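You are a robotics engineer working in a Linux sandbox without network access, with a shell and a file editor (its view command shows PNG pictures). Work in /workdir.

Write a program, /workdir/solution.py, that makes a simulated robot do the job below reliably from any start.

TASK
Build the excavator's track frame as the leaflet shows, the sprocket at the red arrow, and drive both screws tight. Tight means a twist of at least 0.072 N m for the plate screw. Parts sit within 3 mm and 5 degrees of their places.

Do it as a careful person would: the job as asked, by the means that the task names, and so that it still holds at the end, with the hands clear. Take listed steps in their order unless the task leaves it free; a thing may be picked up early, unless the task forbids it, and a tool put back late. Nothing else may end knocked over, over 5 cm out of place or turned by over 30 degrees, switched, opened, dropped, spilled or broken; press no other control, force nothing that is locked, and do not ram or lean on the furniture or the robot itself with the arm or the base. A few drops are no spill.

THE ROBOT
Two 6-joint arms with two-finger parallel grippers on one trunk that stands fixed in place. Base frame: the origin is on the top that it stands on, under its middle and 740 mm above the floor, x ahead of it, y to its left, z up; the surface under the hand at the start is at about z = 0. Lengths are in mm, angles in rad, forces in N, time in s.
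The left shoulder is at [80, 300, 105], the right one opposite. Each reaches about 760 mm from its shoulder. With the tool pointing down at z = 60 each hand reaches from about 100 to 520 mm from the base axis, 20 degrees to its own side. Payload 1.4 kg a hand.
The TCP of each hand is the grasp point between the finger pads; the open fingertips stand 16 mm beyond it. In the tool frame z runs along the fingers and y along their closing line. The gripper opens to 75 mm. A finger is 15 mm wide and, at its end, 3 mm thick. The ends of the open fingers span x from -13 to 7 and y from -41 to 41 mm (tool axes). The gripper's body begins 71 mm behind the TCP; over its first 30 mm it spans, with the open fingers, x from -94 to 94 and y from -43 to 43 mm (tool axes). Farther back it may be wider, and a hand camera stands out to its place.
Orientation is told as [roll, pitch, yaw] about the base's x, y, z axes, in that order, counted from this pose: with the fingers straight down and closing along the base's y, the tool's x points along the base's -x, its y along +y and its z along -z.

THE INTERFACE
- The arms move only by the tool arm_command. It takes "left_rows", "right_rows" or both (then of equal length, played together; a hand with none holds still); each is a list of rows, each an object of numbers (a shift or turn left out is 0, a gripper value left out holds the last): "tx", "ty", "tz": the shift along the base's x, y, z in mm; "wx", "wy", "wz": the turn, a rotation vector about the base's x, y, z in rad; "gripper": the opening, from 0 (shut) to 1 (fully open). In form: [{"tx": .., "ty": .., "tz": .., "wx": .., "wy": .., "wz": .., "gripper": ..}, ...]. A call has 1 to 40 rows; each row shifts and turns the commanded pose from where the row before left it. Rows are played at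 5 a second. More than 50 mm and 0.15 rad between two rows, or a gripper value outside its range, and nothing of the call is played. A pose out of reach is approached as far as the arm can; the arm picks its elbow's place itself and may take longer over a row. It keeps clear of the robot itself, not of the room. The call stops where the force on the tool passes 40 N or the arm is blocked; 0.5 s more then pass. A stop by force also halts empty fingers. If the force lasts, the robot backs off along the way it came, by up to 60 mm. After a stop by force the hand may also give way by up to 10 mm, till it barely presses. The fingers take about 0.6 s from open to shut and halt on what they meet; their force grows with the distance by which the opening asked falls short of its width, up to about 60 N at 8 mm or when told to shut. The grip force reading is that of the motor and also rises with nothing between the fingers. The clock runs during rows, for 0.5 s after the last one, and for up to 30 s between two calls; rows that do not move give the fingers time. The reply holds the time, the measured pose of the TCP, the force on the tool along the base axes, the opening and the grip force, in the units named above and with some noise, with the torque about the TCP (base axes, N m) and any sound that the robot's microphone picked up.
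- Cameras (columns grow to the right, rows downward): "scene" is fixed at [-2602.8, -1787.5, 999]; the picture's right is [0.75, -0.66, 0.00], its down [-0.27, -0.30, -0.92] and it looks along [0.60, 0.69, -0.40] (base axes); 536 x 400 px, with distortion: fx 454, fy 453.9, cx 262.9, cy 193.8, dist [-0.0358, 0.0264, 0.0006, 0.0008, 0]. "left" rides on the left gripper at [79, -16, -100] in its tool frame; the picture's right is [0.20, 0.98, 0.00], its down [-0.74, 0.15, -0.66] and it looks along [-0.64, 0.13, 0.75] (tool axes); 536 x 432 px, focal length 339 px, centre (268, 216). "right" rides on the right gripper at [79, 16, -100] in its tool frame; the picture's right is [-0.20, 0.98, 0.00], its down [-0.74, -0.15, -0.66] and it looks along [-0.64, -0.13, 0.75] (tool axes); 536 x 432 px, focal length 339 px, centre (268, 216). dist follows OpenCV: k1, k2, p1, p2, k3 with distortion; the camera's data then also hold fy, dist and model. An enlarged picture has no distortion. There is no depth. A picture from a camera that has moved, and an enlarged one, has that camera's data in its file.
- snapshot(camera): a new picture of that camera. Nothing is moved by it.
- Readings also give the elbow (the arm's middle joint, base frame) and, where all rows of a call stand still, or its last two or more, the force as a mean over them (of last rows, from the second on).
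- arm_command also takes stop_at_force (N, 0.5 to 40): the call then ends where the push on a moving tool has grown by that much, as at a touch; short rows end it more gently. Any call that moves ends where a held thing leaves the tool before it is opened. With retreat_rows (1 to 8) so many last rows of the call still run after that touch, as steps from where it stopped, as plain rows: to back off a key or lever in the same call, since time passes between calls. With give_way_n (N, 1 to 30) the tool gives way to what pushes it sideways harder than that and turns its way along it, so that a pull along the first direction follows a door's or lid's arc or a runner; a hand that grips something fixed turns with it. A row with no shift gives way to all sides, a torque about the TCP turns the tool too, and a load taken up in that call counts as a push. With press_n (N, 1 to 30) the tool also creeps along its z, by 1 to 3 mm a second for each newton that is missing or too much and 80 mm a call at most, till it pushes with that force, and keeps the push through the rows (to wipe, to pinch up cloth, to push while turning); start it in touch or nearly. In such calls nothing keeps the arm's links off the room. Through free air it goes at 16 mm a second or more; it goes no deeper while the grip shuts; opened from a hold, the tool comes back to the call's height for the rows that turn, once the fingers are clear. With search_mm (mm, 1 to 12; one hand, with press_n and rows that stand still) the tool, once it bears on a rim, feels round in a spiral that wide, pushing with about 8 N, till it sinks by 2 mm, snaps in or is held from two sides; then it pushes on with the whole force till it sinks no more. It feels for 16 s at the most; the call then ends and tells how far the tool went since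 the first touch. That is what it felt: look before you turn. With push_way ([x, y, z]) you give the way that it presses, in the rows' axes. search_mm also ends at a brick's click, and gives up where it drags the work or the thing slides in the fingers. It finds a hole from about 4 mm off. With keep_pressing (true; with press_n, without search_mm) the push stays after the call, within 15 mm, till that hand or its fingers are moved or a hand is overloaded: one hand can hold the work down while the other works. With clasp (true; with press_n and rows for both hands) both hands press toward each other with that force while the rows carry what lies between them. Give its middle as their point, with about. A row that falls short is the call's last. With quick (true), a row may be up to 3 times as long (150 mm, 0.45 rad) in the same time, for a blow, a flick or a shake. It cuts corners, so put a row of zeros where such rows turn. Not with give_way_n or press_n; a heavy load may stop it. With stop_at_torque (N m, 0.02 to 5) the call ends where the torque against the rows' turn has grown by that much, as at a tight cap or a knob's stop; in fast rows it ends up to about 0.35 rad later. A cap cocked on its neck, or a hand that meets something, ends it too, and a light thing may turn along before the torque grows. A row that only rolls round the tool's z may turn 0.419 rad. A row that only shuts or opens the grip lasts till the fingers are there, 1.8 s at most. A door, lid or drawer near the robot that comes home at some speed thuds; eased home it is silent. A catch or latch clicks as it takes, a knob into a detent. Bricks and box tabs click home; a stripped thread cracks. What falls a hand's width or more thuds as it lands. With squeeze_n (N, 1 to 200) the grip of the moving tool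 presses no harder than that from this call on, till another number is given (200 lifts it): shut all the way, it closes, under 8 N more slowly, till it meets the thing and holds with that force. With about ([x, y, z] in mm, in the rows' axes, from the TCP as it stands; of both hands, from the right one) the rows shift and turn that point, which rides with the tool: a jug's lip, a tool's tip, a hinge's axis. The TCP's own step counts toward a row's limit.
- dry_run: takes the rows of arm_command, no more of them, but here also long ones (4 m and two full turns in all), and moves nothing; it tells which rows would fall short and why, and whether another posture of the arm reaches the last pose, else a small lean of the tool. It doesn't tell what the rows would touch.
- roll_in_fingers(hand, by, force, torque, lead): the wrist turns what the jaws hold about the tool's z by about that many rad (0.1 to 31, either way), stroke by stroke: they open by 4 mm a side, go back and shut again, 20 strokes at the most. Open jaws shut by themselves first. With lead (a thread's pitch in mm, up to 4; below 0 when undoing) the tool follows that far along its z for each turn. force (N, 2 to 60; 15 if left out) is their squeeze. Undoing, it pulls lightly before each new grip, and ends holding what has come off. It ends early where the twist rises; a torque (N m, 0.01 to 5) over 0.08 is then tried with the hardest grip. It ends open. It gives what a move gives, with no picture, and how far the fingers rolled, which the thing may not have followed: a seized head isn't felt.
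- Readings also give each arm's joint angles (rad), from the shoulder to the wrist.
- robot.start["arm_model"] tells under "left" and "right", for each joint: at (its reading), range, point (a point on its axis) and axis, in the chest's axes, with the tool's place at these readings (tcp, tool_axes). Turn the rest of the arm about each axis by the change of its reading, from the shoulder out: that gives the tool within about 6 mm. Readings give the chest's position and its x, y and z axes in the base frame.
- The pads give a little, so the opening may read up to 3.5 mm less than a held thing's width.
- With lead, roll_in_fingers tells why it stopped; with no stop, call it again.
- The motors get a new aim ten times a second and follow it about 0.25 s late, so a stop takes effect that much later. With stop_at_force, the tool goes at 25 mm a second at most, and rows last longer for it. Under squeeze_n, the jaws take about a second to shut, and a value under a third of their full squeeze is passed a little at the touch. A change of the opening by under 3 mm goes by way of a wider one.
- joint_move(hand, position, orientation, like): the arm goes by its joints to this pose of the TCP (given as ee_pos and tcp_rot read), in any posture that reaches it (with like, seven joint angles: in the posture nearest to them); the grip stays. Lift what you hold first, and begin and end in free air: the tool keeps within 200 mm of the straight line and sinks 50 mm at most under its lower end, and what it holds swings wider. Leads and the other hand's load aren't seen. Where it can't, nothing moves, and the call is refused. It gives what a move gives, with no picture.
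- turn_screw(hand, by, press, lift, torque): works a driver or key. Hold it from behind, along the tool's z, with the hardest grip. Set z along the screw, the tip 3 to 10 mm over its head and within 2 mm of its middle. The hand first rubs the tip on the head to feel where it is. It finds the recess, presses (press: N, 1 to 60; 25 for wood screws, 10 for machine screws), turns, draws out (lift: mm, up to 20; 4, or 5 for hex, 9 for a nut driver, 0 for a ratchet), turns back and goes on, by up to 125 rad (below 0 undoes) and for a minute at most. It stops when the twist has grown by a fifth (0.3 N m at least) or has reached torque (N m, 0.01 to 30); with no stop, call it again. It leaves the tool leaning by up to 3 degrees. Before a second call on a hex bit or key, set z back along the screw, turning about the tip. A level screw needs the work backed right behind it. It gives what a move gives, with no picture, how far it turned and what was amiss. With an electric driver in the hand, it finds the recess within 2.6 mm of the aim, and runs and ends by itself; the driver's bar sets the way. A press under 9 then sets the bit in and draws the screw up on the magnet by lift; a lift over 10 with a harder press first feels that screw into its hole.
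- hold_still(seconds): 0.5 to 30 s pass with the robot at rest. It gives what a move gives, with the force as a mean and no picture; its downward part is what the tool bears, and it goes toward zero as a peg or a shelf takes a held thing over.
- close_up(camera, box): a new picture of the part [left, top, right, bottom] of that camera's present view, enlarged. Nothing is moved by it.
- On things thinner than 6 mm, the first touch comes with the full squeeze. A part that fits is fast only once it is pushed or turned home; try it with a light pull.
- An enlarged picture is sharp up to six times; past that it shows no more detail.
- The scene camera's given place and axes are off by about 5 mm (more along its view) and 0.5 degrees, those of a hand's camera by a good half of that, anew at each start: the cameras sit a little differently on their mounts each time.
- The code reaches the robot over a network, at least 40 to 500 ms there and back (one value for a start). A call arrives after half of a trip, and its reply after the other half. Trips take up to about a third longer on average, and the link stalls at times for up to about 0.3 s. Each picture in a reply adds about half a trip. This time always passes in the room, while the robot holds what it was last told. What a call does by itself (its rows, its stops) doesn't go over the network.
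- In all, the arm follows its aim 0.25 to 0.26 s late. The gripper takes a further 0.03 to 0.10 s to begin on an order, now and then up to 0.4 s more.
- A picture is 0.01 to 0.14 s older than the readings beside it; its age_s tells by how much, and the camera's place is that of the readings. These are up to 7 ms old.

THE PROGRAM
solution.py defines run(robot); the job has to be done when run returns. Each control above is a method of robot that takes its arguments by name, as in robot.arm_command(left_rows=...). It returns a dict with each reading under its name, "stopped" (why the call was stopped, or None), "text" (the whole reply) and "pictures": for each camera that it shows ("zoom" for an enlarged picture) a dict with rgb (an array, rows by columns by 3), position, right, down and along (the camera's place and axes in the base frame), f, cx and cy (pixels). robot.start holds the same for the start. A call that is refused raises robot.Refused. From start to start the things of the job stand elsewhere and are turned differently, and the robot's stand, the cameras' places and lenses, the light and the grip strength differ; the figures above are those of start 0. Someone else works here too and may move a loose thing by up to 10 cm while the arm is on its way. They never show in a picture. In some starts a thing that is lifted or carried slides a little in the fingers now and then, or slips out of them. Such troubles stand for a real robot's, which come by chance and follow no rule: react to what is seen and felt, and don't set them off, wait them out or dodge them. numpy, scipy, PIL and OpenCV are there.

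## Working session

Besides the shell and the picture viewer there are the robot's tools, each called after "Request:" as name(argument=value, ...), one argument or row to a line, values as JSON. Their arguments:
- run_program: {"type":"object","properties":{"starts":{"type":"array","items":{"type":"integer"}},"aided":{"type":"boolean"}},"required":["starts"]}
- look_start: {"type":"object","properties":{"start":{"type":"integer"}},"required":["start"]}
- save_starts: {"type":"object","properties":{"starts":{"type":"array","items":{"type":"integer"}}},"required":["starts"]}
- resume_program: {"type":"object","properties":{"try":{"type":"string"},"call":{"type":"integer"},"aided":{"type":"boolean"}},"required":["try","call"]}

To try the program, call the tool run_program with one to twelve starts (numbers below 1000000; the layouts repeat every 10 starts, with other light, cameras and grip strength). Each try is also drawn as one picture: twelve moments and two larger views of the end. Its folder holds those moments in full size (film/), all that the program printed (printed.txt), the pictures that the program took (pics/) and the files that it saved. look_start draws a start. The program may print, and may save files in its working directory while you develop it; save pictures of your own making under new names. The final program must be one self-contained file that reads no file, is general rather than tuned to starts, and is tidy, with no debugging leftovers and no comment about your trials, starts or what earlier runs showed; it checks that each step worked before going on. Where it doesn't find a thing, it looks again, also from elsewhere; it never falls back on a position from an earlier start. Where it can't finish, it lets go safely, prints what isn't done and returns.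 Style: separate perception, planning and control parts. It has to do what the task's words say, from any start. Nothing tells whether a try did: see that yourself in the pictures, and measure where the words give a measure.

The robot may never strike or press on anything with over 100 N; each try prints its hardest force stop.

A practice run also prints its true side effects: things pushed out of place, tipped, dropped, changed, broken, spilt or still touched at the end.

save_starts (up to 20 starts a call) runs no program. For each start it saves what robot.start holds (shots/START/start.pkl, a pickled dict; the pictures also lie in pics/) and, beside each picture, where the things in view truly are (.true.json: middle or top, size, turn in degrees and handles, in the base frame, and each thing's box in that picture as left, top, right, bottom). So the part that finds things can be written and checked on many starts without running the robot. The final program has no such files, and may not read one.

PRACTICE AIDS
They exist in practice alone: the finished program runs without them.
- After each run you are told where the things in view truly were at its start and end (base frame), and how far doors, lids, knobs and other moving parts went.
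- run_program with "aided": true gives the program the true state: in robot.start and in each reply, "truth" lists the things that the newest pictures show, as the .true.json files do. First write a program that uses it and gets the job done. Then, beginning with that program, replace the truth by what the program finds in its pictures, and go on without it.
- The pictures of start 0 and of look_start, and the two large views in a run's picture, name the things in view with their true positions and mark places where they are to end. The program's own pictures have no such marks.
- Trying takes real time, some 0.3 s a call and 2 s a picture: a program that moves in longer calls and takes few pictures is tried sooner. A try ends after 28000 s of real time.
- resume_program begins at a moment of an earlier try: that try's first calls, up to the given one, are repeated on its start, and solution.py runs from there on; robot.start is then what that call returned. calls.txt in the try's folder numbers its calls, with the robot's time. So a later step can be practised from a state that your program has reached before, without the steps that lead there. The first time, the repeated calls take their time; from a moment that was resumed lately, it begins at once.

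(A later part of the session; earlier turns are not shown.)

```bash
cd /workdir; cat src/f_plan.py
```

```text
from e_scene import *
# ======================================================================================================
# Planning: room for the arm, its ways, its grasps and the places to look from
# ======================================================================================================

TRAVEL_LEVEL = 75.0
ROOMY, REACH = 25.0, 680.0
BEST_MERIT, FAIR_MERIT, TILT_COST, RELAY_COST = 21.0, 6.0, 14.0, 5.0
LEEWAYS = (1.0, 6.0, 12.0)
TILTS = (0, 0.15, -0.15, 0.3, -0.3, 0.45, -0.45, 0.6, -0.6, 0.75)
TILTS_AT_FALLEN = (0.7, 0.6, 0.8)
PLATE_OPENING, SCREW_OPENING = 72.0, 17.0
FOLDED = np.array([0.0, -0.3, 1.5, 1.48, np.pi / 2, 0.0])
TUCKED = np.array([0.0, -0.36, 2.19, 1.31, np.pi / 2, 0.0])
PARKED = FOLDED + (-0.8, 0, 0, 0, 0, 0)
NEAR_OVERLOOKS = [np.array([azimuth, -0.3, 1.5, 1.48, 0.965, 1.9]) for azimuth in (-1.6, -1.05, -0.5, 0.05, 0.55, 1.0)]
FAR_OVERLOOKS = ([np.array([azimuth, -0.3, 1.5, 1.1, 0.965, 1.9]) for azimuth in (0.3, -0.3, -0.9)]
                 + [np.array([azimuth, -0.3, 1.5, 1.48, 2.18, -1.9]) for azimuth in (-0.9, -0.3, 0.3)])
MAST = [(0, 0, 50, 105)] + [(0.35 * (130 - top), 0, 26, top) for top in range(160, 640, 60)]
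ARM_BASE = np.array([(0, 0, 45, 130)] + [(0, y, 41, 55) for y in np.linspace(-62, 62, 9)])
FINGER_BALLS = np.array([(-3.5, 1.7, 14, 2), (3, 1.7, 14, 2), (-12, 2.3, 6, 2.5), (-4, 2.3, 6, 2.5), (3, 2.3, 6, 2.5),
                         (-17, 4, -8, 4), (-7, 4, -8, 4), (2, 4, -8, 4), (-20, 8, -24, 9), (-3, 8, -24, 9),
                         (-26, 13, -44, 14), (-7, 13, -44, 14)])
BODY_BALLS = np.array([(x, y, -79, 23) for x in (-52, -16) for y in (-62, -21, 21, 62)]
                      + [(-66, 0, -92, 28), (-43, 0, -118, 44), (-43, 0, -165, 40), (25, 0, -115, 24),
                         (76, -14, -108, 26), (76, 14, -108, 26)], float)
LINK_BALLS = [(1, 0.6, 32), (2, 0, 40), (2, 0.25, 32), (2, 0.5, 32), (2, 0.75, 32), (3, 0, 40), (4, 0, 38)]


def arm_balls(arm, q, opening, load=()):
    """Balls (x, y, z, radius) that fill the fingers, the load (given in the tool's frame), the hand and the arm."""
    reading, points, _ = arm.forward(q + arm.errors[arm.OFFSET])
    base = arm.base_error()
    fingers = [(FINGER_BALLS + (0, opening / 2, 0, 0)) * (1, side, 1, 1) for side in (-1, 1)]
    hand = np.vstack(fingers + [np.reshape(load, (-1, 4)), BODY_BALLS])
    links = [(*apply(base, points[i] + part * (points[i + 1] - points[i])), radius) for i, part, radius in LINK_BALLS]
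    return np.vstack([np.column_stack([apply(base @ reading, hand[:, :3]), hand[:, 3]]), links])


def load_balls(shape, held):
    """Balls that fill what the hand holds, in the tool's frame."""
    if shape is PLATE:
        rim = sheet_rim(25) + 2 * UP
        return np.column_stack([apply(held, rim), np.full(len(rim), 3.0)])
    return [(*apply(held, UP * shape.height / 2), min(np.hypot(shape.radius, shape.height / 2), 20))]


def robot_hulls(postures):
    """Convex sets of points that cover the mast and, for each (arm, q), that arm up to its wrist."""
    cube = Convex.box(*[(-40, 40)] * 3).corners
    hulls = [Cylinder(58, 0, 110).hull] + [Cylinder(34, top - 65, top, x, y).hull for x, y, _, top in MAST[1:6]]
    for arm, q in postures:
        joints = arm.forward(q)[1]
        hulls += [Convex.box((-44, 44), (-110, 110), (0, 8)).corners + arm.base, Cylinder(48, 0, 140).hull + arm.base,
                  np.vstack([cube + joints[1], cube + joints[2]])]
    return hulls


def gap_to(balls, columns):
    """The least gap between the balls and upright columns (x, y, radius, top), up to 80 mm."""
    low, high = balls[:, :2].min(0) - 200, balls[:, :2].max(0) + 200
    columns = columns[np.all((columns[:, :2] > low) & (columns[:, :2] < high), axis=1)]
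    across = np.hypot(balls[:, :1] - columns[:, 0], balls[:, 1:2] - columns[:, 1]) - columns[:, 2]
    above = balls[:, 2:3] - columns[:, 3]
    gaps = np.where((across > 0) & (above > 0), np.hypot(across, above), np.maximum(across, above)) - balls[:, 3:]
    return float(gaps.min(initial=80))


def clearance(balls, columns):
    """The least gap between the balls and the columns or, behind the fingers, the table."""
    large = balls[balls[:, 3] > 20]
    return float((large[:, 2] - large[:, 3]).min(initial=gap_to(balls, columns)))


def body_columns(arm):
    """The mast and the place of the other arm."""
    return np.array(MAST + [(arm.base[0], -arm.base[1], 115, 400)])


def leeway(arm, postures):
    """How far (mm) the tool may stray before the robot stops it for its own body's sake; it is asked where that is near."""
    for q in postures:
        balls = arm_balls(arm, q, 0)
        if arm.radius(balls[0]) < 270 or gap_to(balls, body_columns(arm)) < 45:
            return arm.leeway(postures[0], postures[-1])
    return LEEWAYS[-1]


def keeps_clear(arm, postures):
    return leeway(arm, postures) >= LEEWAYS[1]


def plan_ways(arm, start, goal, opening, columns, load=()):
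    """Lists of joint readings that lead to the goal clear of the columns: the plain and roomy ones first."""
    def gap(a, b):
        least = np.inf
        for part in np.linspace(0, 1, int(np.abs(b - a).max() / 0.06) + 3)[1:-1]:
            balls = arm_balls(arm, a + part * (b - a), opening, load)
            least = min(least, clearance(balls, columns), (balls[:, 2] - balls[:, 3]).min() - 15)
        return least

    def drawn(q, posture, part):
        return q + part * (posture - q) * (0, 1, 1, 1, 1, 0)

    ways = [[], [drawn((start + goal) / 2, FOLDED, 0.4)]]
    ways += [[drawn(start, posture, part), drawn(goal, posture, part)]
             for posture, part in ((FOLDED, 0.25), (FOLDED, 0.5), (FOLDED, 1), (TUCKED, 0.5), (TUCKED, 1))]
    ways += [[drawn(q, posture, part) for q in (start, np.r_[azimuth, goal[1:5], roll], goal)]
             for posture, part in ((FOLDED, 0.4), (FOLDED, 1), (TUCKED, 1))
             for azimuth, roll in ((start[0], goal[5]), (goal[0], start[5]), (start[0], 0), (goal[0], 0))]
    ways += [[drawn(start, first, 1), drawn(q, first, 1), drawn(q, second, 1), drawn(goal, second, 1)]
             for first, second, q in ((FOLDED, TUCKED, np.r_[1.0, goal[1:]]), (TUCKED, FOLDED, np.r_[1.0, start[1:]]))]
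    at_ends = min([clearance(arm_balls(arm, q, opening, load), columns) for q in (start, goal)] + [ROOMY])
    cramped = []
    for way in ways:
        least = min(gap(a, b) for a, b in zip([start] + way, way + [goal]))
        if least > at_ends - 0.3 * abs(at_ends):
            yield way + [goal]
        elif least > min(at_ends, 4) - 4:
            cramped.append((least, way + [goal]))
    yield from (way for _, way in sorted(cramped, key=lambda item: -item[0]))


@dataclass
class Grasp:
    """A pose and opening of the tool at a thing, the joint readings above and at it, its gap to others, and its merit."""
    tool: np.ndarray
    opening: float
    postures: list
    gap: float
    merit: float


def tips_at(point, rotation):
    return pose(np.asarray(point) - rotation @ FINGERTIP, rotation)


def raised_to(tool, level):
    """The tool's pose straight above, with the fingertips at that level."""
    return shifted(tool, (level - apply(tool, FINGERTIP)[2]) * UP)


def above(arm, tool):
    """The joint readings straight above that pose, at the travel level or as near to it as the arm reaches."""
    postures = (arm.solve(raised_to(tool, TRAVEL_LEVEL - less)) for less in range(0, 35, 4))
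    return next((q for q in postures if q is not None), None)


def judge_grasp(arm, tool, opening, columns, lift=TRAVEL_LEVEL):
    """The grasp with its merit, or None where the arm can't come straight down to it from the lift level."""
    low = arm.solve(tool)
    high = None if low is None else arm.solve(raised_to(tool, lift), low)
    if high is None:
        return None
    gap = min(clearance(arm_balls(arm, low + part * (high - low), opening), columns) for part in (0, 0.3, 1))
    slack = min(np.minimum(q - arm.low, arm.high - q).min() for q in (low, high))
    merit = (2 * min(gap, 6) + 0.5 * min(gap, 15) - TILT_COST * (np.pi - lean_of(tool)) - 1.2 * abs(low[5])
             + 10 * min(slack, 0.15) - 12 * sum(np.abs(low - q).max() < 0.3 for q in arm.failed))
    return Grasp(tool, opening, [high, low], gap, merit) if gap > -3 else None


def best_of(options):
    return max(filter(None, options), key=lambda option: option.merit, default=None)


def best_grasp(arm, grasps):
    """The best of these grasps once the leeway that the robot leaves them is counted in, or None."""
    best = None
    for grasp in sorted(filter(None, grasps), key=lambda grasp: -grasp.merit):
        if best and best.merit >= grasp.merit:
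            break
        if room := leeway(arm, grasp.postures):
            grasp.merit -= np.interp(room, LEEWAYS, (35, 7, 0))
            best = best_of([best, grasp])
    return best


def plan_grasp(arm, point, tilt, opening, columns):
    """The best grasp at that tilt with the fingertips at that point, or None."""
    tools = [tips_at(point, hand_rotation(arm.azimuth(point) + side, tilt)) for side in np.radians(np.arange(-120, 121, 15))]
    return best_grasp(arm, [judge_grasp(arm, tool, opening, columns) for tool in tools])


def pick_opening(shape):
    return shape.grip_width + 14


def release_opening(shape):
    return shape.grip_width + 8


def upright_tilt(held):
    """The tilt of the hand at which a part that it holds so stands upright."""
    return float(np.arctan2(-held[0, 2], -held[2, 2]))


def grip_pose(thing, rotation):
    """Where the tool, turned so, takes hold of a standing or a fallen part."""
    shape = thing.shape
    if not thing.lies:
        return tips_at(apply(thing.pose, UP * shape.grip_level), rotation)
    centre = apply(thing.pose, UP * (13.4 if shape is SCREW else shape.height / 2))
    tool = pose(centre - rotation @ (-2.0 * rotation[2, 0], 0, 13), rotation)
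    return shifted(tool, max(0.0, 0.8 - apply(tool, [(5, 0, 16), (-5.5, 0, 16), (-15, 0, 6)])[:, 2].min()) * UP)


def top_heading(part):
    """The direction in which the top of a fallen part points."""
    return float(np.arctan2(part[1, 2], part[0, 2]))


def plan_pick(arm, thing, tilt, columns):
    """The best grasp that picks a part up, or None; at a fallen part a positive tilt swings the tips toward its foot."""
    opening = pick_opening(thing.shape)
    if not thing.lies:
        return plan_grasp(arm, apply(thing.pose, UP * thing.shape.grip_level), tilt, opening, columns)
    rotations = hand_rotation(top_heading(thing.pose), -tilt), hand_rotation(top_heading(thing.pose) + np.pi, tilt)
    return best_grasp(arm, [judge_grasp(arm, grip_pose(thing, rotation), opening, columns) for rotation in rotations])


def plan_put(arm, load, foot, columns, lean=0.0):
    """The best grasp that sets the load with its foot at that point, upright to within lean, or None."""
    tilt = upright_tilt(load.pose)
    tilt -= np.clip(tilt, -lean, lean)
    if abs(tilt) > 0.85:
        return None
    return plan_grasp(arm, foot + load.shape.grip_level * UP, tilt, release_opening(load.shape), columns)


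def rating(*merits):
    """The merit of several grasps in a row, in which the worst counts most."""
    return (min(merits) + float(np.mean(merits))) / 2


@dataclass
class Transfer:
    """How an arm takes a part from one place to another."""
    pick: Grasp
    put: Grasp

    @property
    def merit(self):
        return rating(self.pick.merit, self.put.merit)


def plan_transfer(arm, thing, foot, columns_there, columns_here, lean=0.0):
    """How the arm picks the part up and sets it with its foot at that point, upright to within lean; or None."""
    best = None
    for tilt in TILTS_AT_FALLEN if thing.lies else TILTS:
        if best and best.merit > BEST_MERIT - TILT_COST * abs(tilt):
            break
        pick = plan_pick(arm, thing, tilt, columns_there)
        put = pick and plan_put(arm, Thing(thing.shape, inverse(pick.tool) @ thing.pose), foot, columns_here, lean)
        best = best_of([best, put and Transfer(pick, put)])
    return best


def plan_turning(arm, thing, spot, columns):
    """How the arm lays a fallen part at that spot with its top toward the arm, as it is best taken up; or None."""
    for tilt in (0, 0.3, -0.3, 0.6, -0.6):
        if pick := plan_pick(arm, thing, tilt, columns):
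            swing = turn(UP * (arm.azimuth(spot) + np.pi - top_heading(thing.pose)))
            tools = [shifted(turned_about(thing.middle, turn(UP * side) @ swing) @ pick.tool, (spot - thing.middle) * (1, 1, 0))
                     for side in (0, -0.6, 0.6, -1.2, 1.2)]
            if put := best_grasp(arm, [judge_grasp(arm, tool, release_opening(thing.shape), columns) for tool in tools]):
                return Transfer(pick, put)
    return None


def plan_plate_hold(arm, plate, seat, columns):
    """The tool's pose on the side plate in which the arm can both lift it and lay it on its seat, or None."""
    options = []
    for along, end, tilt in itertools.product((0, -46, 46), (0, np.pi), (0, 0.15, -0.15, 0.3, -0.3)):
        hold = tips_at((along, 0, max(-2, 1 - plate[2, 3]) + 5 * abs(tilt)), hand_rotation(end, tilt))
        pair = [judge_grasp(arm, place @ hold, PLATE_OPENING, columns, place[2, 3] + 30) for place in (plate, seat)]
        if all(pair):
            options.append((sum(grasp.merit for grasp in pair) - 0.4 * abs(along), hold, pair))
    options.sort(key=lambda option: -option[0])
    return next((hold for _, hold, pair in options if all(keeps_clear(arm, grasp.postures) for grasp in pair)), None)


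def plan_stroke(arm, point, columns):
    """The first and the last yaw of the longest clockwise turn of the upright hand about this point, up to 3.3 rad."""
    def free(yaw):
        grasp = judge_grasp(arm, tips_at(point, hand_rotation(yaw)), SCREW_OPENING, columns, point[2] + 18)
        return bool(grasp) and grasp.gap > -1 and keeps_clear(arm, grasp.postures)

    yaws = arm.azimuth(point) + 0.15 * np.arange(13, -14, -1)
    longest = max((list(run) for is_free, run in itertools.groupby(yaws, free) if is_free), key=len, default=[0.0])
    spare = max(0, len(longest) - 22) // 2
    return longest[spare], longest[-1 - spare]


def aimed_at(arm, point, rotation, distance, rise=0.3):
    """The tool's pose that has the point at that distance, in the part of the picture that the fingers leave free."""
    camera = pose(rotation=rotation) @ arm.mount
    return pose(point - camera[:3, 3] - distance * unit(camera[:3, 2] - rise * camera[:3, 1]), rotation)


def plan_views(arm, points, columns, margin, distances=(170, 230, 320), lowest=TRAVEL_LEVEL):
    """Joint readings from which the camera looks at one of the points with room to spare, from many sides."""
    views = []
    turns = itertools.product(np.radians([0, -35, 35, -70, 70, -105, 105]), (0, 0.25, 0.5, -0.3), (0, -0.45, 0.45))
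    for index, ((yaw, tilt, roll), distance) in enumerate(itertools.product(turns, distances)):
        point = points[index % len(points)]
        rotation = hand_rotation(arm.azimuth(point) + yaw, tilt) @ turn((roll, 0, 0))
        tool = aimed_at(arm, point, rotation, distance)
        q = arm.solve(tool, margin=0.06) if apply(tool, FINGERTIP)[2] > lowest else None
        if q is not None and clearance(arm_balls(arm, q, 0), columns) > margin:
            eye = apply(tool, arm.mount[:3, 3])
            line = np.linspace(point, eye, 12)[3:]
            if clearance(np.column_stack([line, np.full(len(line), 20)]), columns) > -10:
                views.append((q, point))
    return views


def most_telling(arm, views, work, count):
    """The few of these (q, point) views of one thing that best pin the tool down in the working postures."""
    size = len(arm.errors)

    def lesson(q, point):
        tool = arm.real_at(q)
        distance = norm(apply(tool, arm.mount[:3, 3]) - point)
        rows = np.hstack([arm.sensitivity(arm.posture(q), tool, point), -np.eye(6)[:, [0, 1, 5]]])
        rows /= np.r_[[0.003 * distance] * 3, [0.005] * 3][:, None]
        return rows.T @ rows

    def concern(q):
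        tool = arm.real_at(q)
        rows = arm.sensitivity(arm.posture(q), tool, tool[:3, 3])[2:5] * np.array([[1], [150], [150]])
        return np.pad(rows.T @ rows, (0, 3))

    lessons, concerns = [lesson(*view) for view in views], sum(concern(q) for q in work)
    certainty, chosen = np.pad(arm.certainty, (0, 3)) + 1e-6 * np.eye(size + 3), []
    left = set(range(len(views)))
    while left and len(chosen) < count:
        best = min(left, key=lambda i: np.trace(np.linalg.solve(certainty + lessons[i], concerns)))
        left.remove(best)
        if keeps_clear(arm, [views[best][0]]):
            certainty = certainty + lessons[best]
            chosen.append(views[best])
    return sorted(chosen, key=lambda view: view[0][5])


def working_postures(arm):
    """A spread of the postures in which the arm picks things up."""
    tools = [tips_at(arm.base + radius * heading(azimuth) + 10 * UP, hand_rotation(azimuth + yaw, tilt))
             for azimuth in arm.sense * np.array([-0.6, 0.3, 1.2])
             for radius, tilt in ((170, 0), (300, 0), (420, 0), (500, 0.35)) for yaw in (-1, 0, 1)]
    return [q for q in map(arm.solve, tools) if q is not None]
```

```bash
cd /workdir; cat src/g_hand.py src/h_bench.py
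```

```text
from f_plan import *
# ======================================================================================================
# Control: one hand
# ======================================================================================================

ROW_KEYS = ("tx", "ty", "tz", "wx", "wy", "wz")
STILL = np.zeros(6)
SINK = np.array([0.0, 0.0, -1.0, 0.0, 0.0, 0.0])


class Setback(Exception):
    """A step did not work out."""


def as_rows(steps):
    return [dict(zip(ROW_KEYS, map(float, step))) for step in steps]


def steps_between(poses):
    return [difference(b, a) for a, b in zip(poses, poses[1:])]


def thinned(items, count):
    """At most so many of the items, evenly spread and ending with the last."""
    return items[::-1][::(len(items) - 1) // count + 1][::-1]


class Hand:
    """Moves one arm in the room's true coordinates, and takes its pictures.

    load is the thing between its fingers, with its pose in the tool's frame.
    """

    def __init__(self, robot, side):
        self.robot, self.side = robot, side
        self.arm = ArmModel(robot.start, side, self.leeway)
        self.focal = robot.start["pictures"][side]["f"]
        self.load = None
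        self.take(robot.start)
        self.arm.mount = camera_mount(View(robot.start["pictures"][side], self.arm, self.q, self.opening))

    def take(self, reply):
        self.q = read_joints(reply, self.side)
        self.read = read_tool(reply, self.side)
        self.opening = reply[self.side + "_opening"]
        self.push = reply[self.side + "_contact_force"][2]
        self.twist = reply[self.side + "_torque"][2]

    @property
    def tool(self):
        return self.arm.real(self.arm.posture(self.q), self.read)

    @property
    def point(self):
        """The point of the tool that is steered: the foot of its load, else its fingertips."""
        return self.load.pose[:3, 3] if self.load else FINGERTIP

    @property
    def carried(self):
        """The load's pose in the room."""
        return self.tool @ self.load.pose

    @property
    def holds(self):
        """Whether the fingers are as far apart as their load asks."""
        if not self.load:
            return False
        shape = self.load.shape
        return abs(self.opening - PLATE_WIDTH) < 5 if shape is PLATE else 2 < self.opening < 2 * shape.radius + 3

    def play(self, steps, opening=None, **options):
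        """Plays rows of shifts and turns; returns whether the stop on torque that was asked for came."""
        rows = as_rows(steps)
        if opening is not None:
            rows[0]["gripper"] = float(np.clip(opening / FULL_OPENING, 0, 1))
        for first in range(0, len(rows), 40):
            reply = self.robot.arm_command(**{self.side + "_rows": rows[first:first + 40]}, **options)
            self.take(reply)
            if reply["stopped"] and "stop_at_torque" in options and "torque" in reply["stopped"]:
                return True
            if reply["stopped"]:
                raise Setback(f"the {self.side} arm stopped: {reply['stopped']}")
        return False

    def readings_along(self, way):
        """The tool's readings, a row apart, on the way through these joint readings with all joints moving evenly."""
        readings = [self.read]
        for start, goal in zip([self.q] + way, way):
            steps = np.array(steps_between([self.arm.forward(q)[0] for q in np.linspace(start, goal, 9)]))
            longest = np.maximum(np.linalg.norm(steps[:, :3], axis=1) / 40, np.linalg.norm(steps[:, 3:], axis=1) / 0.12)
            readings += [self.arm.forward(q)[0] for q in np.linspace(start, goal, int(8 * longest.max()) + 2)[1:]]
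        return readings

    def short_of(self, readings):
        """For each of these readings of the tool, whether the robot would fall short of it when it takes them in turn."""
        try:
            reply = self.robot.dry_run(**{self.side + "_rows": as_rows(steps_between([self.read] + readings))})
        except self.robot.Refused:
            return np.ones(len(readings), bool)
        listed = re.search(r"fall short: row ([\d, ]+)", reply["text"])
        return np.isin(1 + np.arange(len(readings)), [int(row) for row in re.findall(r"\d+", listed[1] if listed else "")])

    def would_pass(self, way):
        """Whether the robot, which keeps its arms off its own body, would go through these joint readings."""
        return not self.short_of(thinned(self.readings_along(way)[1:], 40)).any()

    def leeway(self, high, low):
        """The most of LEEWAYS by which the robot lets the tool stray between these joint readings; 0 if it won't go there."""
        lead_in = self.readings_along([np.r_[q[0], TUCKED[1:5], q[5]] for q in (self.q, high)] + [high])
        top, bottom = self.arm.forward(high)[0], shifted(self.arm.forward(low)[0], -2 * UP)
        line = [top, nudged(top, difference(bottom, top) / 2), bottom]
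        rings = [[shifted(middle, radius * heading(angle)) for middle in middles for angle in np.radians([0, 90, 180, 270])]
                 for radius, middles in zip(LEEWAYS[1:], (line[::-1], line))]
        short = self.short_of(thinned(lead_in[1:], 13) + line + rings[0] + rings[1])[-27:]
        return max((room for room, count in zip(LEEWAYS, (3, 15, 27)) if not short[:count].any()), default=0.0)

    def swing(self, way, opening=None):
        self.play(steps_between(self.readings_along(way)) + [STILL] * 2, opening)
        if np.abs(self.q - way[-1]).max() > 0.15:
            raise Setback(f"the {self.side} arm fell short of its goal")

    def reading_for(self, tool, near=None):
        q = self.arm.solve(tool, self.q if near is None else near, margin=-0.1)
        return self.arm.reading(self.arm.posture(self.q if q is None else q), tool)

    def line(self, tool, stride=20.0):
        """Goes to a pose in a straight line, by stride mm a row."""
        whole = difference(self.reading_for(tool), self.read)
        count = int(max(norm(whole[:3]) / stride, norm(whole[3:]) / min(0.12, 0.01 * stride))) + 1
        self.play([whole / count] * count)

    def rise(self, level=TRAVEL_LEVEL, stride=10.0):
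        """Lifts the fingertips straight up to that level."""
        if apply(self.tool, FINGERTIP)[2] < level - 3:
            self.line(raised_to(self.tool, level), stride)

    def twirl(self, point, first, last, step=0.14, opening=None, **options):
        """Turns the upright hand, with its fingertips at that point, from one yaw to another."""
        readings, q = [], self.q
        for yaw in np.linspace(first, last, int(abs(last - first) / step) + 2):
            tool = tips_at(point, hand_rotation(yaw))
            solved = self.arm.solve(tool, q, margin=-0.1)
            q = q if solved is None else solved
            readings.append(self.arm.reading(self.arm.posture(q), tool))
        return self.play(steps_between(readings), opening, **options)

    def miss(self, tool):
        """How far the steered point is from where that pose has it."""
        return apply(tool, self.point) - apply(self.tool, self.point)

    def settle(self, tool, within=0.4, tries=8):
        """Works against friction and sag until the steered point is where that pose has it."""
        target, asked = self.reading_for(tool), self.read
        for _ in range(tries):
            step, off = difference(target, self.read), norm(self.miss(tool))
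            if off < within and norm(step[3:]) < 0.008 * max(1.0, within):
                break
            if off + norm((asked - self.read)[:3, 3]) > 16:
                raise Setback(f"the {self.side} arm is held back")
            step *= 0.8 if off > 2 else 0.6
            asked = nudged(asked, step)
            self.play([step])

    def go(self, tool, stride, within):
        self.line(tool, stride)
        self.settle(tool, within)

    def lower(self, tool, stride=3.0, lean=6.0, within=2.0):
        """Sinks straight down to a pose in short steps, steering by the readings and pausing where it has strayed.

        It gives up once lean mm of commanded way have brought it no deeper, and takes that push back.
        Returns the height that is left.
        """
        target, pushed, pauses = self.reading_for(tool), 0.0, 12
        while (left := -self.miss(tool)[2]) > 0.4:
            if pushed > lean:
                self.play([-0.7 * pushed * SINK])
                break
            pausing = pauses > 0 and norm(self.miss(tool)[:2]) > within
            step = 0.7 * difference(target, self.read)
            step[:2] = np.clip(step[:2], -1.5, 1.5)
            step[2] = 0.0 if pausing else -min(max(0.8 * left, 0.8), stride)
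            self.play([step])
            sunk = max(0.0, left + self.miss(tool)[2])
            pushed, pauses = max(0.0, pushed - step[2] - 1.3 * sunk), pauses - pausing
        return left

    def touch_down(self, way):
        """Sinks by a millimetre at a time, for at most that way, until the hand bears lightly on something."""
        pushed = 0.0
        for _ in range(way):
            before = self.read[2, 3]
            self.play([SINK])
            pushed = max(0.0, pushed + 1 - 1.3 * (before - self.read[2, 3]))
            if pushed > 3.5 or pushed > 1.5 and self.push > 6:
                return True
        return False

    def grip(self, squeeze):
        self.play([STILL], 0, squeeze_n=squeeze)

    def open(self, opening):
        self.load = None
        self.play([STILL], opening)

    def rest(self):
        self.take(self.robot.hold_still(seconds=0.5))

    def enlarged(self, low, high):
        return self.robot.close_up(camera=self.side, box=[float(n) for n in (*low, *high)])["pictures"]["zoom"]

    def view_of(self, picture):
        view = View(picture, self.arm, self.q, self.opening)
        self.read = view.reading
        return view

    def look(self, point=None, width=None):
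        """A picture; given a point of the room, one that shows about width mm around it."""
        local = None if point is None else apply(inverse(self.tool @ self.arm.camera_on_tool), point)
        zoom = 1 if point is None else min(6.0, PICTURE_SIZE[1] * local[2] / self.focal / width)
        if zoom < 1.05:
            return self.view_of(self.robot.snapshot(camera=self.side)["pictures"][self.side])
        half = PICTURE_SIZE / zoom / 2
        middle = np.clip(local[:2] / local[2] * self.focal + PICTURE_SIZE / 2, half, PICTURE_SIZE - half)
        return self.view_of(self.enlarged(middle - half, middle + half))

    def look_sharply(self):
        """The camera's whole view in twice the detail."""
        half = PICTURE_SIZE / 2
        tiles = [[self.enlarged(half * (x, y), half * (x + 1, y + 1)) for x in (0, 1)] for y in (0, 1)]
        return self.view_of(dict(tiles[0][0], rgb=np.vstack([np.hstack([tile["rgb"] for tile in row]) for row in tiles])))
from g_hand import *
# ======================================================================================================
# Control: getting about over the bench and keeping track of what stands on it
# ======================================================================================================


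class Bench:
    """What is known of the things on the table."""

    def __init__(self):
        self.frame = self.plate = self.rest = None
        self.loose, self.filled, self.screwed, self.plate_on = [], [], {}, False
        self.map, self.accounted, self.mistaken = TableMap(), [], []
        self.clutter = np.zeros((0, 4))

    @property
    def sheets(self):
        return [sheet for sheet in (self.frame, self.plate) if sheet]

    def lacking(self, held):
        """The shapes of which too few are known, with these in the hands."""
        needed = [seat.shape for seat in SEATS if seat not in self.filled] + [SCREW] * (len(POSTS) - len(self.screwed))
        known = [thing.shape for thing in self.loose + held]
        return [shape for shape in PARTS if known.count(shape) < needed.count(shape)]

    def fill(self, seat):
        self.filled.append(seat)
        self.frame.shape = Frame(self.filled)

    def empty(self, seat):
        self.filled.remove(seat)
        self.frame.shape = Frame(self.filled)

    def remap(self):
        self.accounted += [thing.hull for thing in self.loose + self.sheets]
        self.clutter = self.map.clutter(self.accounted)

    def columns(self, without=None, plate=True):
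        """All that stands on the table as upright columns, except for the one at the given point."""
        columns = [(*thing.middle[:2], np.linalg.norm((thing.hull - thing.middle)[:, :2], axis=1).max(), thing.hull[:, 2].max())
                   for thing in self.loose]
        if self.frame:
            columns += [(*apply(self.frame.pose, (pin.x, pin.y, 0))[:2], pin.radius, pin.top + 1) for pin in self.frame.shape.solids]
            columns += [(*apply(self.frame.pose, (*post, 0))[:2], SCREW.radius, 42) for post in self.screwed]
            columns += [(x, y, 4, SHEET) for x, y, _ in apply(self.frame.pose, sheet_rim(10) * (0.97, 0.86, 1))]
        if self.plate and plate:
            columns += [(x, y, 10, z + PLATE_THICKNESS) for x, y, z in apply(self.plate.pose, sheet_rim(12) * (0.93, 0.64, 1))]
        if self.rest is not None:
            columns += [(*apply(self.rest, (x, 0, 0))[:2], 21, REST_LEVEL) for x in range(-45, 46, 15)]
        columns = np.reshape(columns, (-1, 4))
        if without is not None:
            columns = columns[np.linalg.norm(columns[:, :2] - without[:2], axis=1) > 3]
        return np.vstack([columns, self.clutter, MAST])

    def free_spots(self, radius):
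        """Points of the bare table that have this much room around them."""
        roomy = morph(self.map.bare, cv2.MORPH_ERODE, 2 * radius / MAP_CELL)
        points, columns = MAP[::6, ::6][roomy[::6, ::6]], self.columns()
        gaps = np.hypot(points[:, :1] - columns[:, 0], points[:, 1:2] - columns[:, 1]) - columns[:, 2]
        return points[gaps.min(1) > radius]


class Scout:
    """Takes the arms from place to place, calibrates them and finds things."""

    def __init__(self, robot):
        self.hands = [Hand(robot, "right"), Hand(robot, "left")]
        self.bench = Bench()
        self.colours = {}

    @property
    def ready(self):
        """The hands that have been calibrated."""
        return [hand for hand in self.hands if hand in self.colours]

    def columns(self, hand, without=None, plate=True):
        """What is in this hand's way while the other one is parked."""
        other = self.hands[hand is self.hands[0]].arm
        balls = arm_balls(other, PARKED, 0)[-len(BODY_BALLS) - len(LINK_BALLS):]
        arm = balls[:, [0, 1, 3, 2]] + np.outer(balls[:, 3], (0, 0, 0, 1))
        return np.vstack([self.bench.columns(without, plate), arm] + [ARM_BASE + (*each.arm.base, 0) for each in self.hands])

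    def unfold(self):
        for hand in self.hands:
            hand.swing([np.r_[hand.q[0], FOLDED[1:]], PARKED], 0)

    def park(self, but=None):
        for hand in self.hands:
            if hand is not but and np.abs(hand.q - PARKED).max() > 0.1:
                self.swing(hand, PARKED)

    def make_ready(self, hand, opening):
        """Parks the other arm and sets the fingers, as the robot judges a move by how both stand now."""
        self.park(but=hand)
        if not hand.load and abs(hand.opening - opening) > 2:
            hand.open(opening)

    def travel(self, hand, q, opening=None):
        self.park(but=hand)
        self.swing(hand, q, opening)

    def swing(self, hand, q, opening=None):
        if q is None:
            raise Setback(f"the {hand.side} arm doesn't reach there")
        load = load_balls(hand.load.shape, hand.load.pose) if hand.load else ()
        opening = None if hand.load else opening
        ways = plan_ways(hand.arm, hand.q, q, max(hand.opening, opening or 0), self.columns(hand), load)
        way = next(filter(hand.would_pass, ways), None)
        if way is None:
            raise Setback(f"the {hand.side} arm has no free way")
        hand.swing(way, opening)

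    def look_from(self, hand, q, point=None, width=None):
        self.travel(hand, q, 0)
        hand.rest()
        return hand.look(point, width)

    def overlook(self, hand, q, sharply=False):
        """A picture from high above, and the hulls of the robot in it."""
        self.travel(hand, q, 0)
        hand.rest()
        return hand.look_sharply() if sharply else hand.look(), robot_hulls([(each.arm, each.q) for each in self.hands])

    def prepare(self, hand):
        """Shows a hand the table and calibrates its arm by the arms' feet, the frame and the side plate."""
        bench, sightings, unmeasured = self.bench, [], []
        pictures = [self.overlook(hand, q) for q in NEAR_OVERLOOKS]
        colour = TableColour([view for view, _ in pictures])
        for view, _ in pictures:
            sightings += self.landmarks(view, colour, unmeasured)
        for q in FAR_OVERLOOKS:
            if not (bench.frame and (bench.plate or bench.rest is not None)):
                pictures.append(self.overlook(hand, q))
                sightings += self.landmarks(pictures[-1][0], colour, unmeasured)
        learn(hand.arm, sightings, unmeasured)
        for view, hulls in pictures:
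            view.update()
            bench.map.add(Overview(view, colour, hulls))
        bench.remap()
        for sheet, count in zip(bench.sheets[bench.plate_on:], (8, 5) if unmeasured else (5, 5)):
            points = [apply(sheet.pose, (x, 0, 5)) for x in (0, -50, 50, 20, -20)]
            views = plan_views(hand.arm, points, self.columns(hand), 35)
            for q, point in most_telling(hand.arm, views, working_postures(hand.arm), count):
                with suppress(Setback):
                    view = self.look_from(hand, q, point, 240)
                    fit = fit_sheet_freely(view, sheet.shape, sheet.pose)
                    if fit.share > 0.7:
                        sightings.append(Sighting(view, sheet, fit))
            learn(hand.arm, sightings, unmeasured)
        bench.remap()
        self.colours[hand] = colour

    def landmarks(self, view, colour, unmeasured):
        """The sightings in a picture from above; sheets that are found for the first time join the unmeasured."""
        bench, sightings = self.bench, []
        for shape, fit in find_sheets(view, colour) if not bench.filled else []:
            name, level = ("frame", 0.0) if shape is FRAME else ("plate", REST_LEVEL)
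            if getattr(bench, name) is None:
                setattr(bench, name, Thing(shape, levelled(fit.pose, level)))
                unmeasured.append(getattr(bench, name))
            if norm(difference(fit.pose, getattr(bench, name).pose) * (1, 1, 0, 0, 0, 300)) < 90:
                sightings.append(Sighting(view, getattr(bench, name), fit))
        for thing in [Thing(ARM_FOOT, pose(hand.arm.base)) for hand in self.hands] + bench.sheets[-1:] * bool(bench.filled):
            if len(view.outline(thing.shape, thing.pose)[0]) > 30:
                fit = fit_sheet_freely(view, thing.shape, thing.pose)
                if fit.share > 0.85 and fit.count > 30:
                    sightings.append(Sighting(view, thing, fit))
        return sightings

    def scan(self, hand, q):
        """Brings what is known of the loose parts up to date with what is seen from there."""
        bench = self.bench
        view, hulls = self.overlook(hand, q, sharply=True)
        overview = Overview(view, self.colours[hand], hulls)
        bench.map.add(overview)
        scale = view.eye[2] / view.f
        sheets = [sheet.hull for sheet in bench.sheets]
        odd, clear = overview.odd_pixels(sheets), overview.open_to_view() & ~covered(view, sheets, 3 / scale)
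        for thing in list(bench.loose):
            there = covered(view, [thing.hull])
            if there.any() and clear[there].all() and view.in_picture(view.pixels(thing.hull)).all() and not odd[there].any():
                bench.loose.remove(thing)
        odd &= ~covered(view, [thing.hull for thing in bench.loose] + bench.mistaken, 6 / scale)
        while spot := thickest_spot(view, odd):
            pixel, patch = spot
            odd_point = view.on_level(pixel, 10)
            thing = None
            if min(each.arm.radius(odd_point) for each in self.hands) < REACH:
                close = hand.look(odd_point, 100)
                thing = identify(close, overview.colour, close.pixels(odd_point), 8 + 0.6 * scale * patch.sum() ** 0.5)
            if thing and all(norm((thing.middle - other.middle)[:2]) > 8 for other in bench.loose):
                bench.loose.append(thing)
                explained = covered(view, [thing.hull], 6 / scale)
                patch = explained if (explained & patch).any() else patch
            odd &= ~patch

    def take_stock(self, near=None):
        """Looks over the table until all parts that are still needed are known, beginning near that point."""
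        def distance(hand, q):
            return 0 if near is None else norm((hand.arm.real_at(q)[:3, 3] - near)[:2])

        for hand in sorted(self.hands, key=lambda hand: near is not None and (hand not in self.ready, hand.arm.radius(near))):
            for overlooks in (NEAR_OVERLOOKS[::-1], FAR_OVERLOOKS[::-1]):
                for q in sorted(overlooks, key=lambda q: distance(hand, q)):
                    if self.bench.lacking([each.load for each in self.hands if each.load]):
                        if hand not in self.ready:
                            self.prepare(hand)
                        self.scan(hand, q)
        self.bench.remap()

    def looks_at(self, hand, point, distance):
        """Pictures of that point from about that far, each from another side."""
        views = plan_views(hand.arm, [point], self.columns(hand), 25, (distance, 0.75 * distance))
        for q, _ in views[:3] + views[3::7]:
            with suppress(Setback):
                if keeps_clear(hand.arm, [q]):
                    yield self.look_from(hand, q)

    def find_again(self, hand, sheet):
        """Measures where the frame or the plate lies after it may have been moved."""
        level = sheet.pose[2, 3]
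        for view in itertools.islice(self.looks_at(hand, sheet.pose[:3, 3], 320), 4):
            guess = search(view, sheet.shape, levelled(sheet.pose, level), 115, np.radians(np.arange(-40, 41, 2.5)), level=True)[0]
            fits = [fit_sheet_freely(view, sheet.shape, guess)]
            fits += [fit for shape, fit in find_sheets(view, self.colours[hand]) if shape.name == sheet.shape.name]
            fit = max(fits, key=lambda fit: fit.share * fit.count)
            if fit.share > 0.65 and fit.count > 60:
                sheet.pose = fit.pose if sheet.shape is PLATE else levelled(fit.pose, 0.0)
                return
        raise Setback(f"the {sheet.shape.name} isn't to be seen")
```

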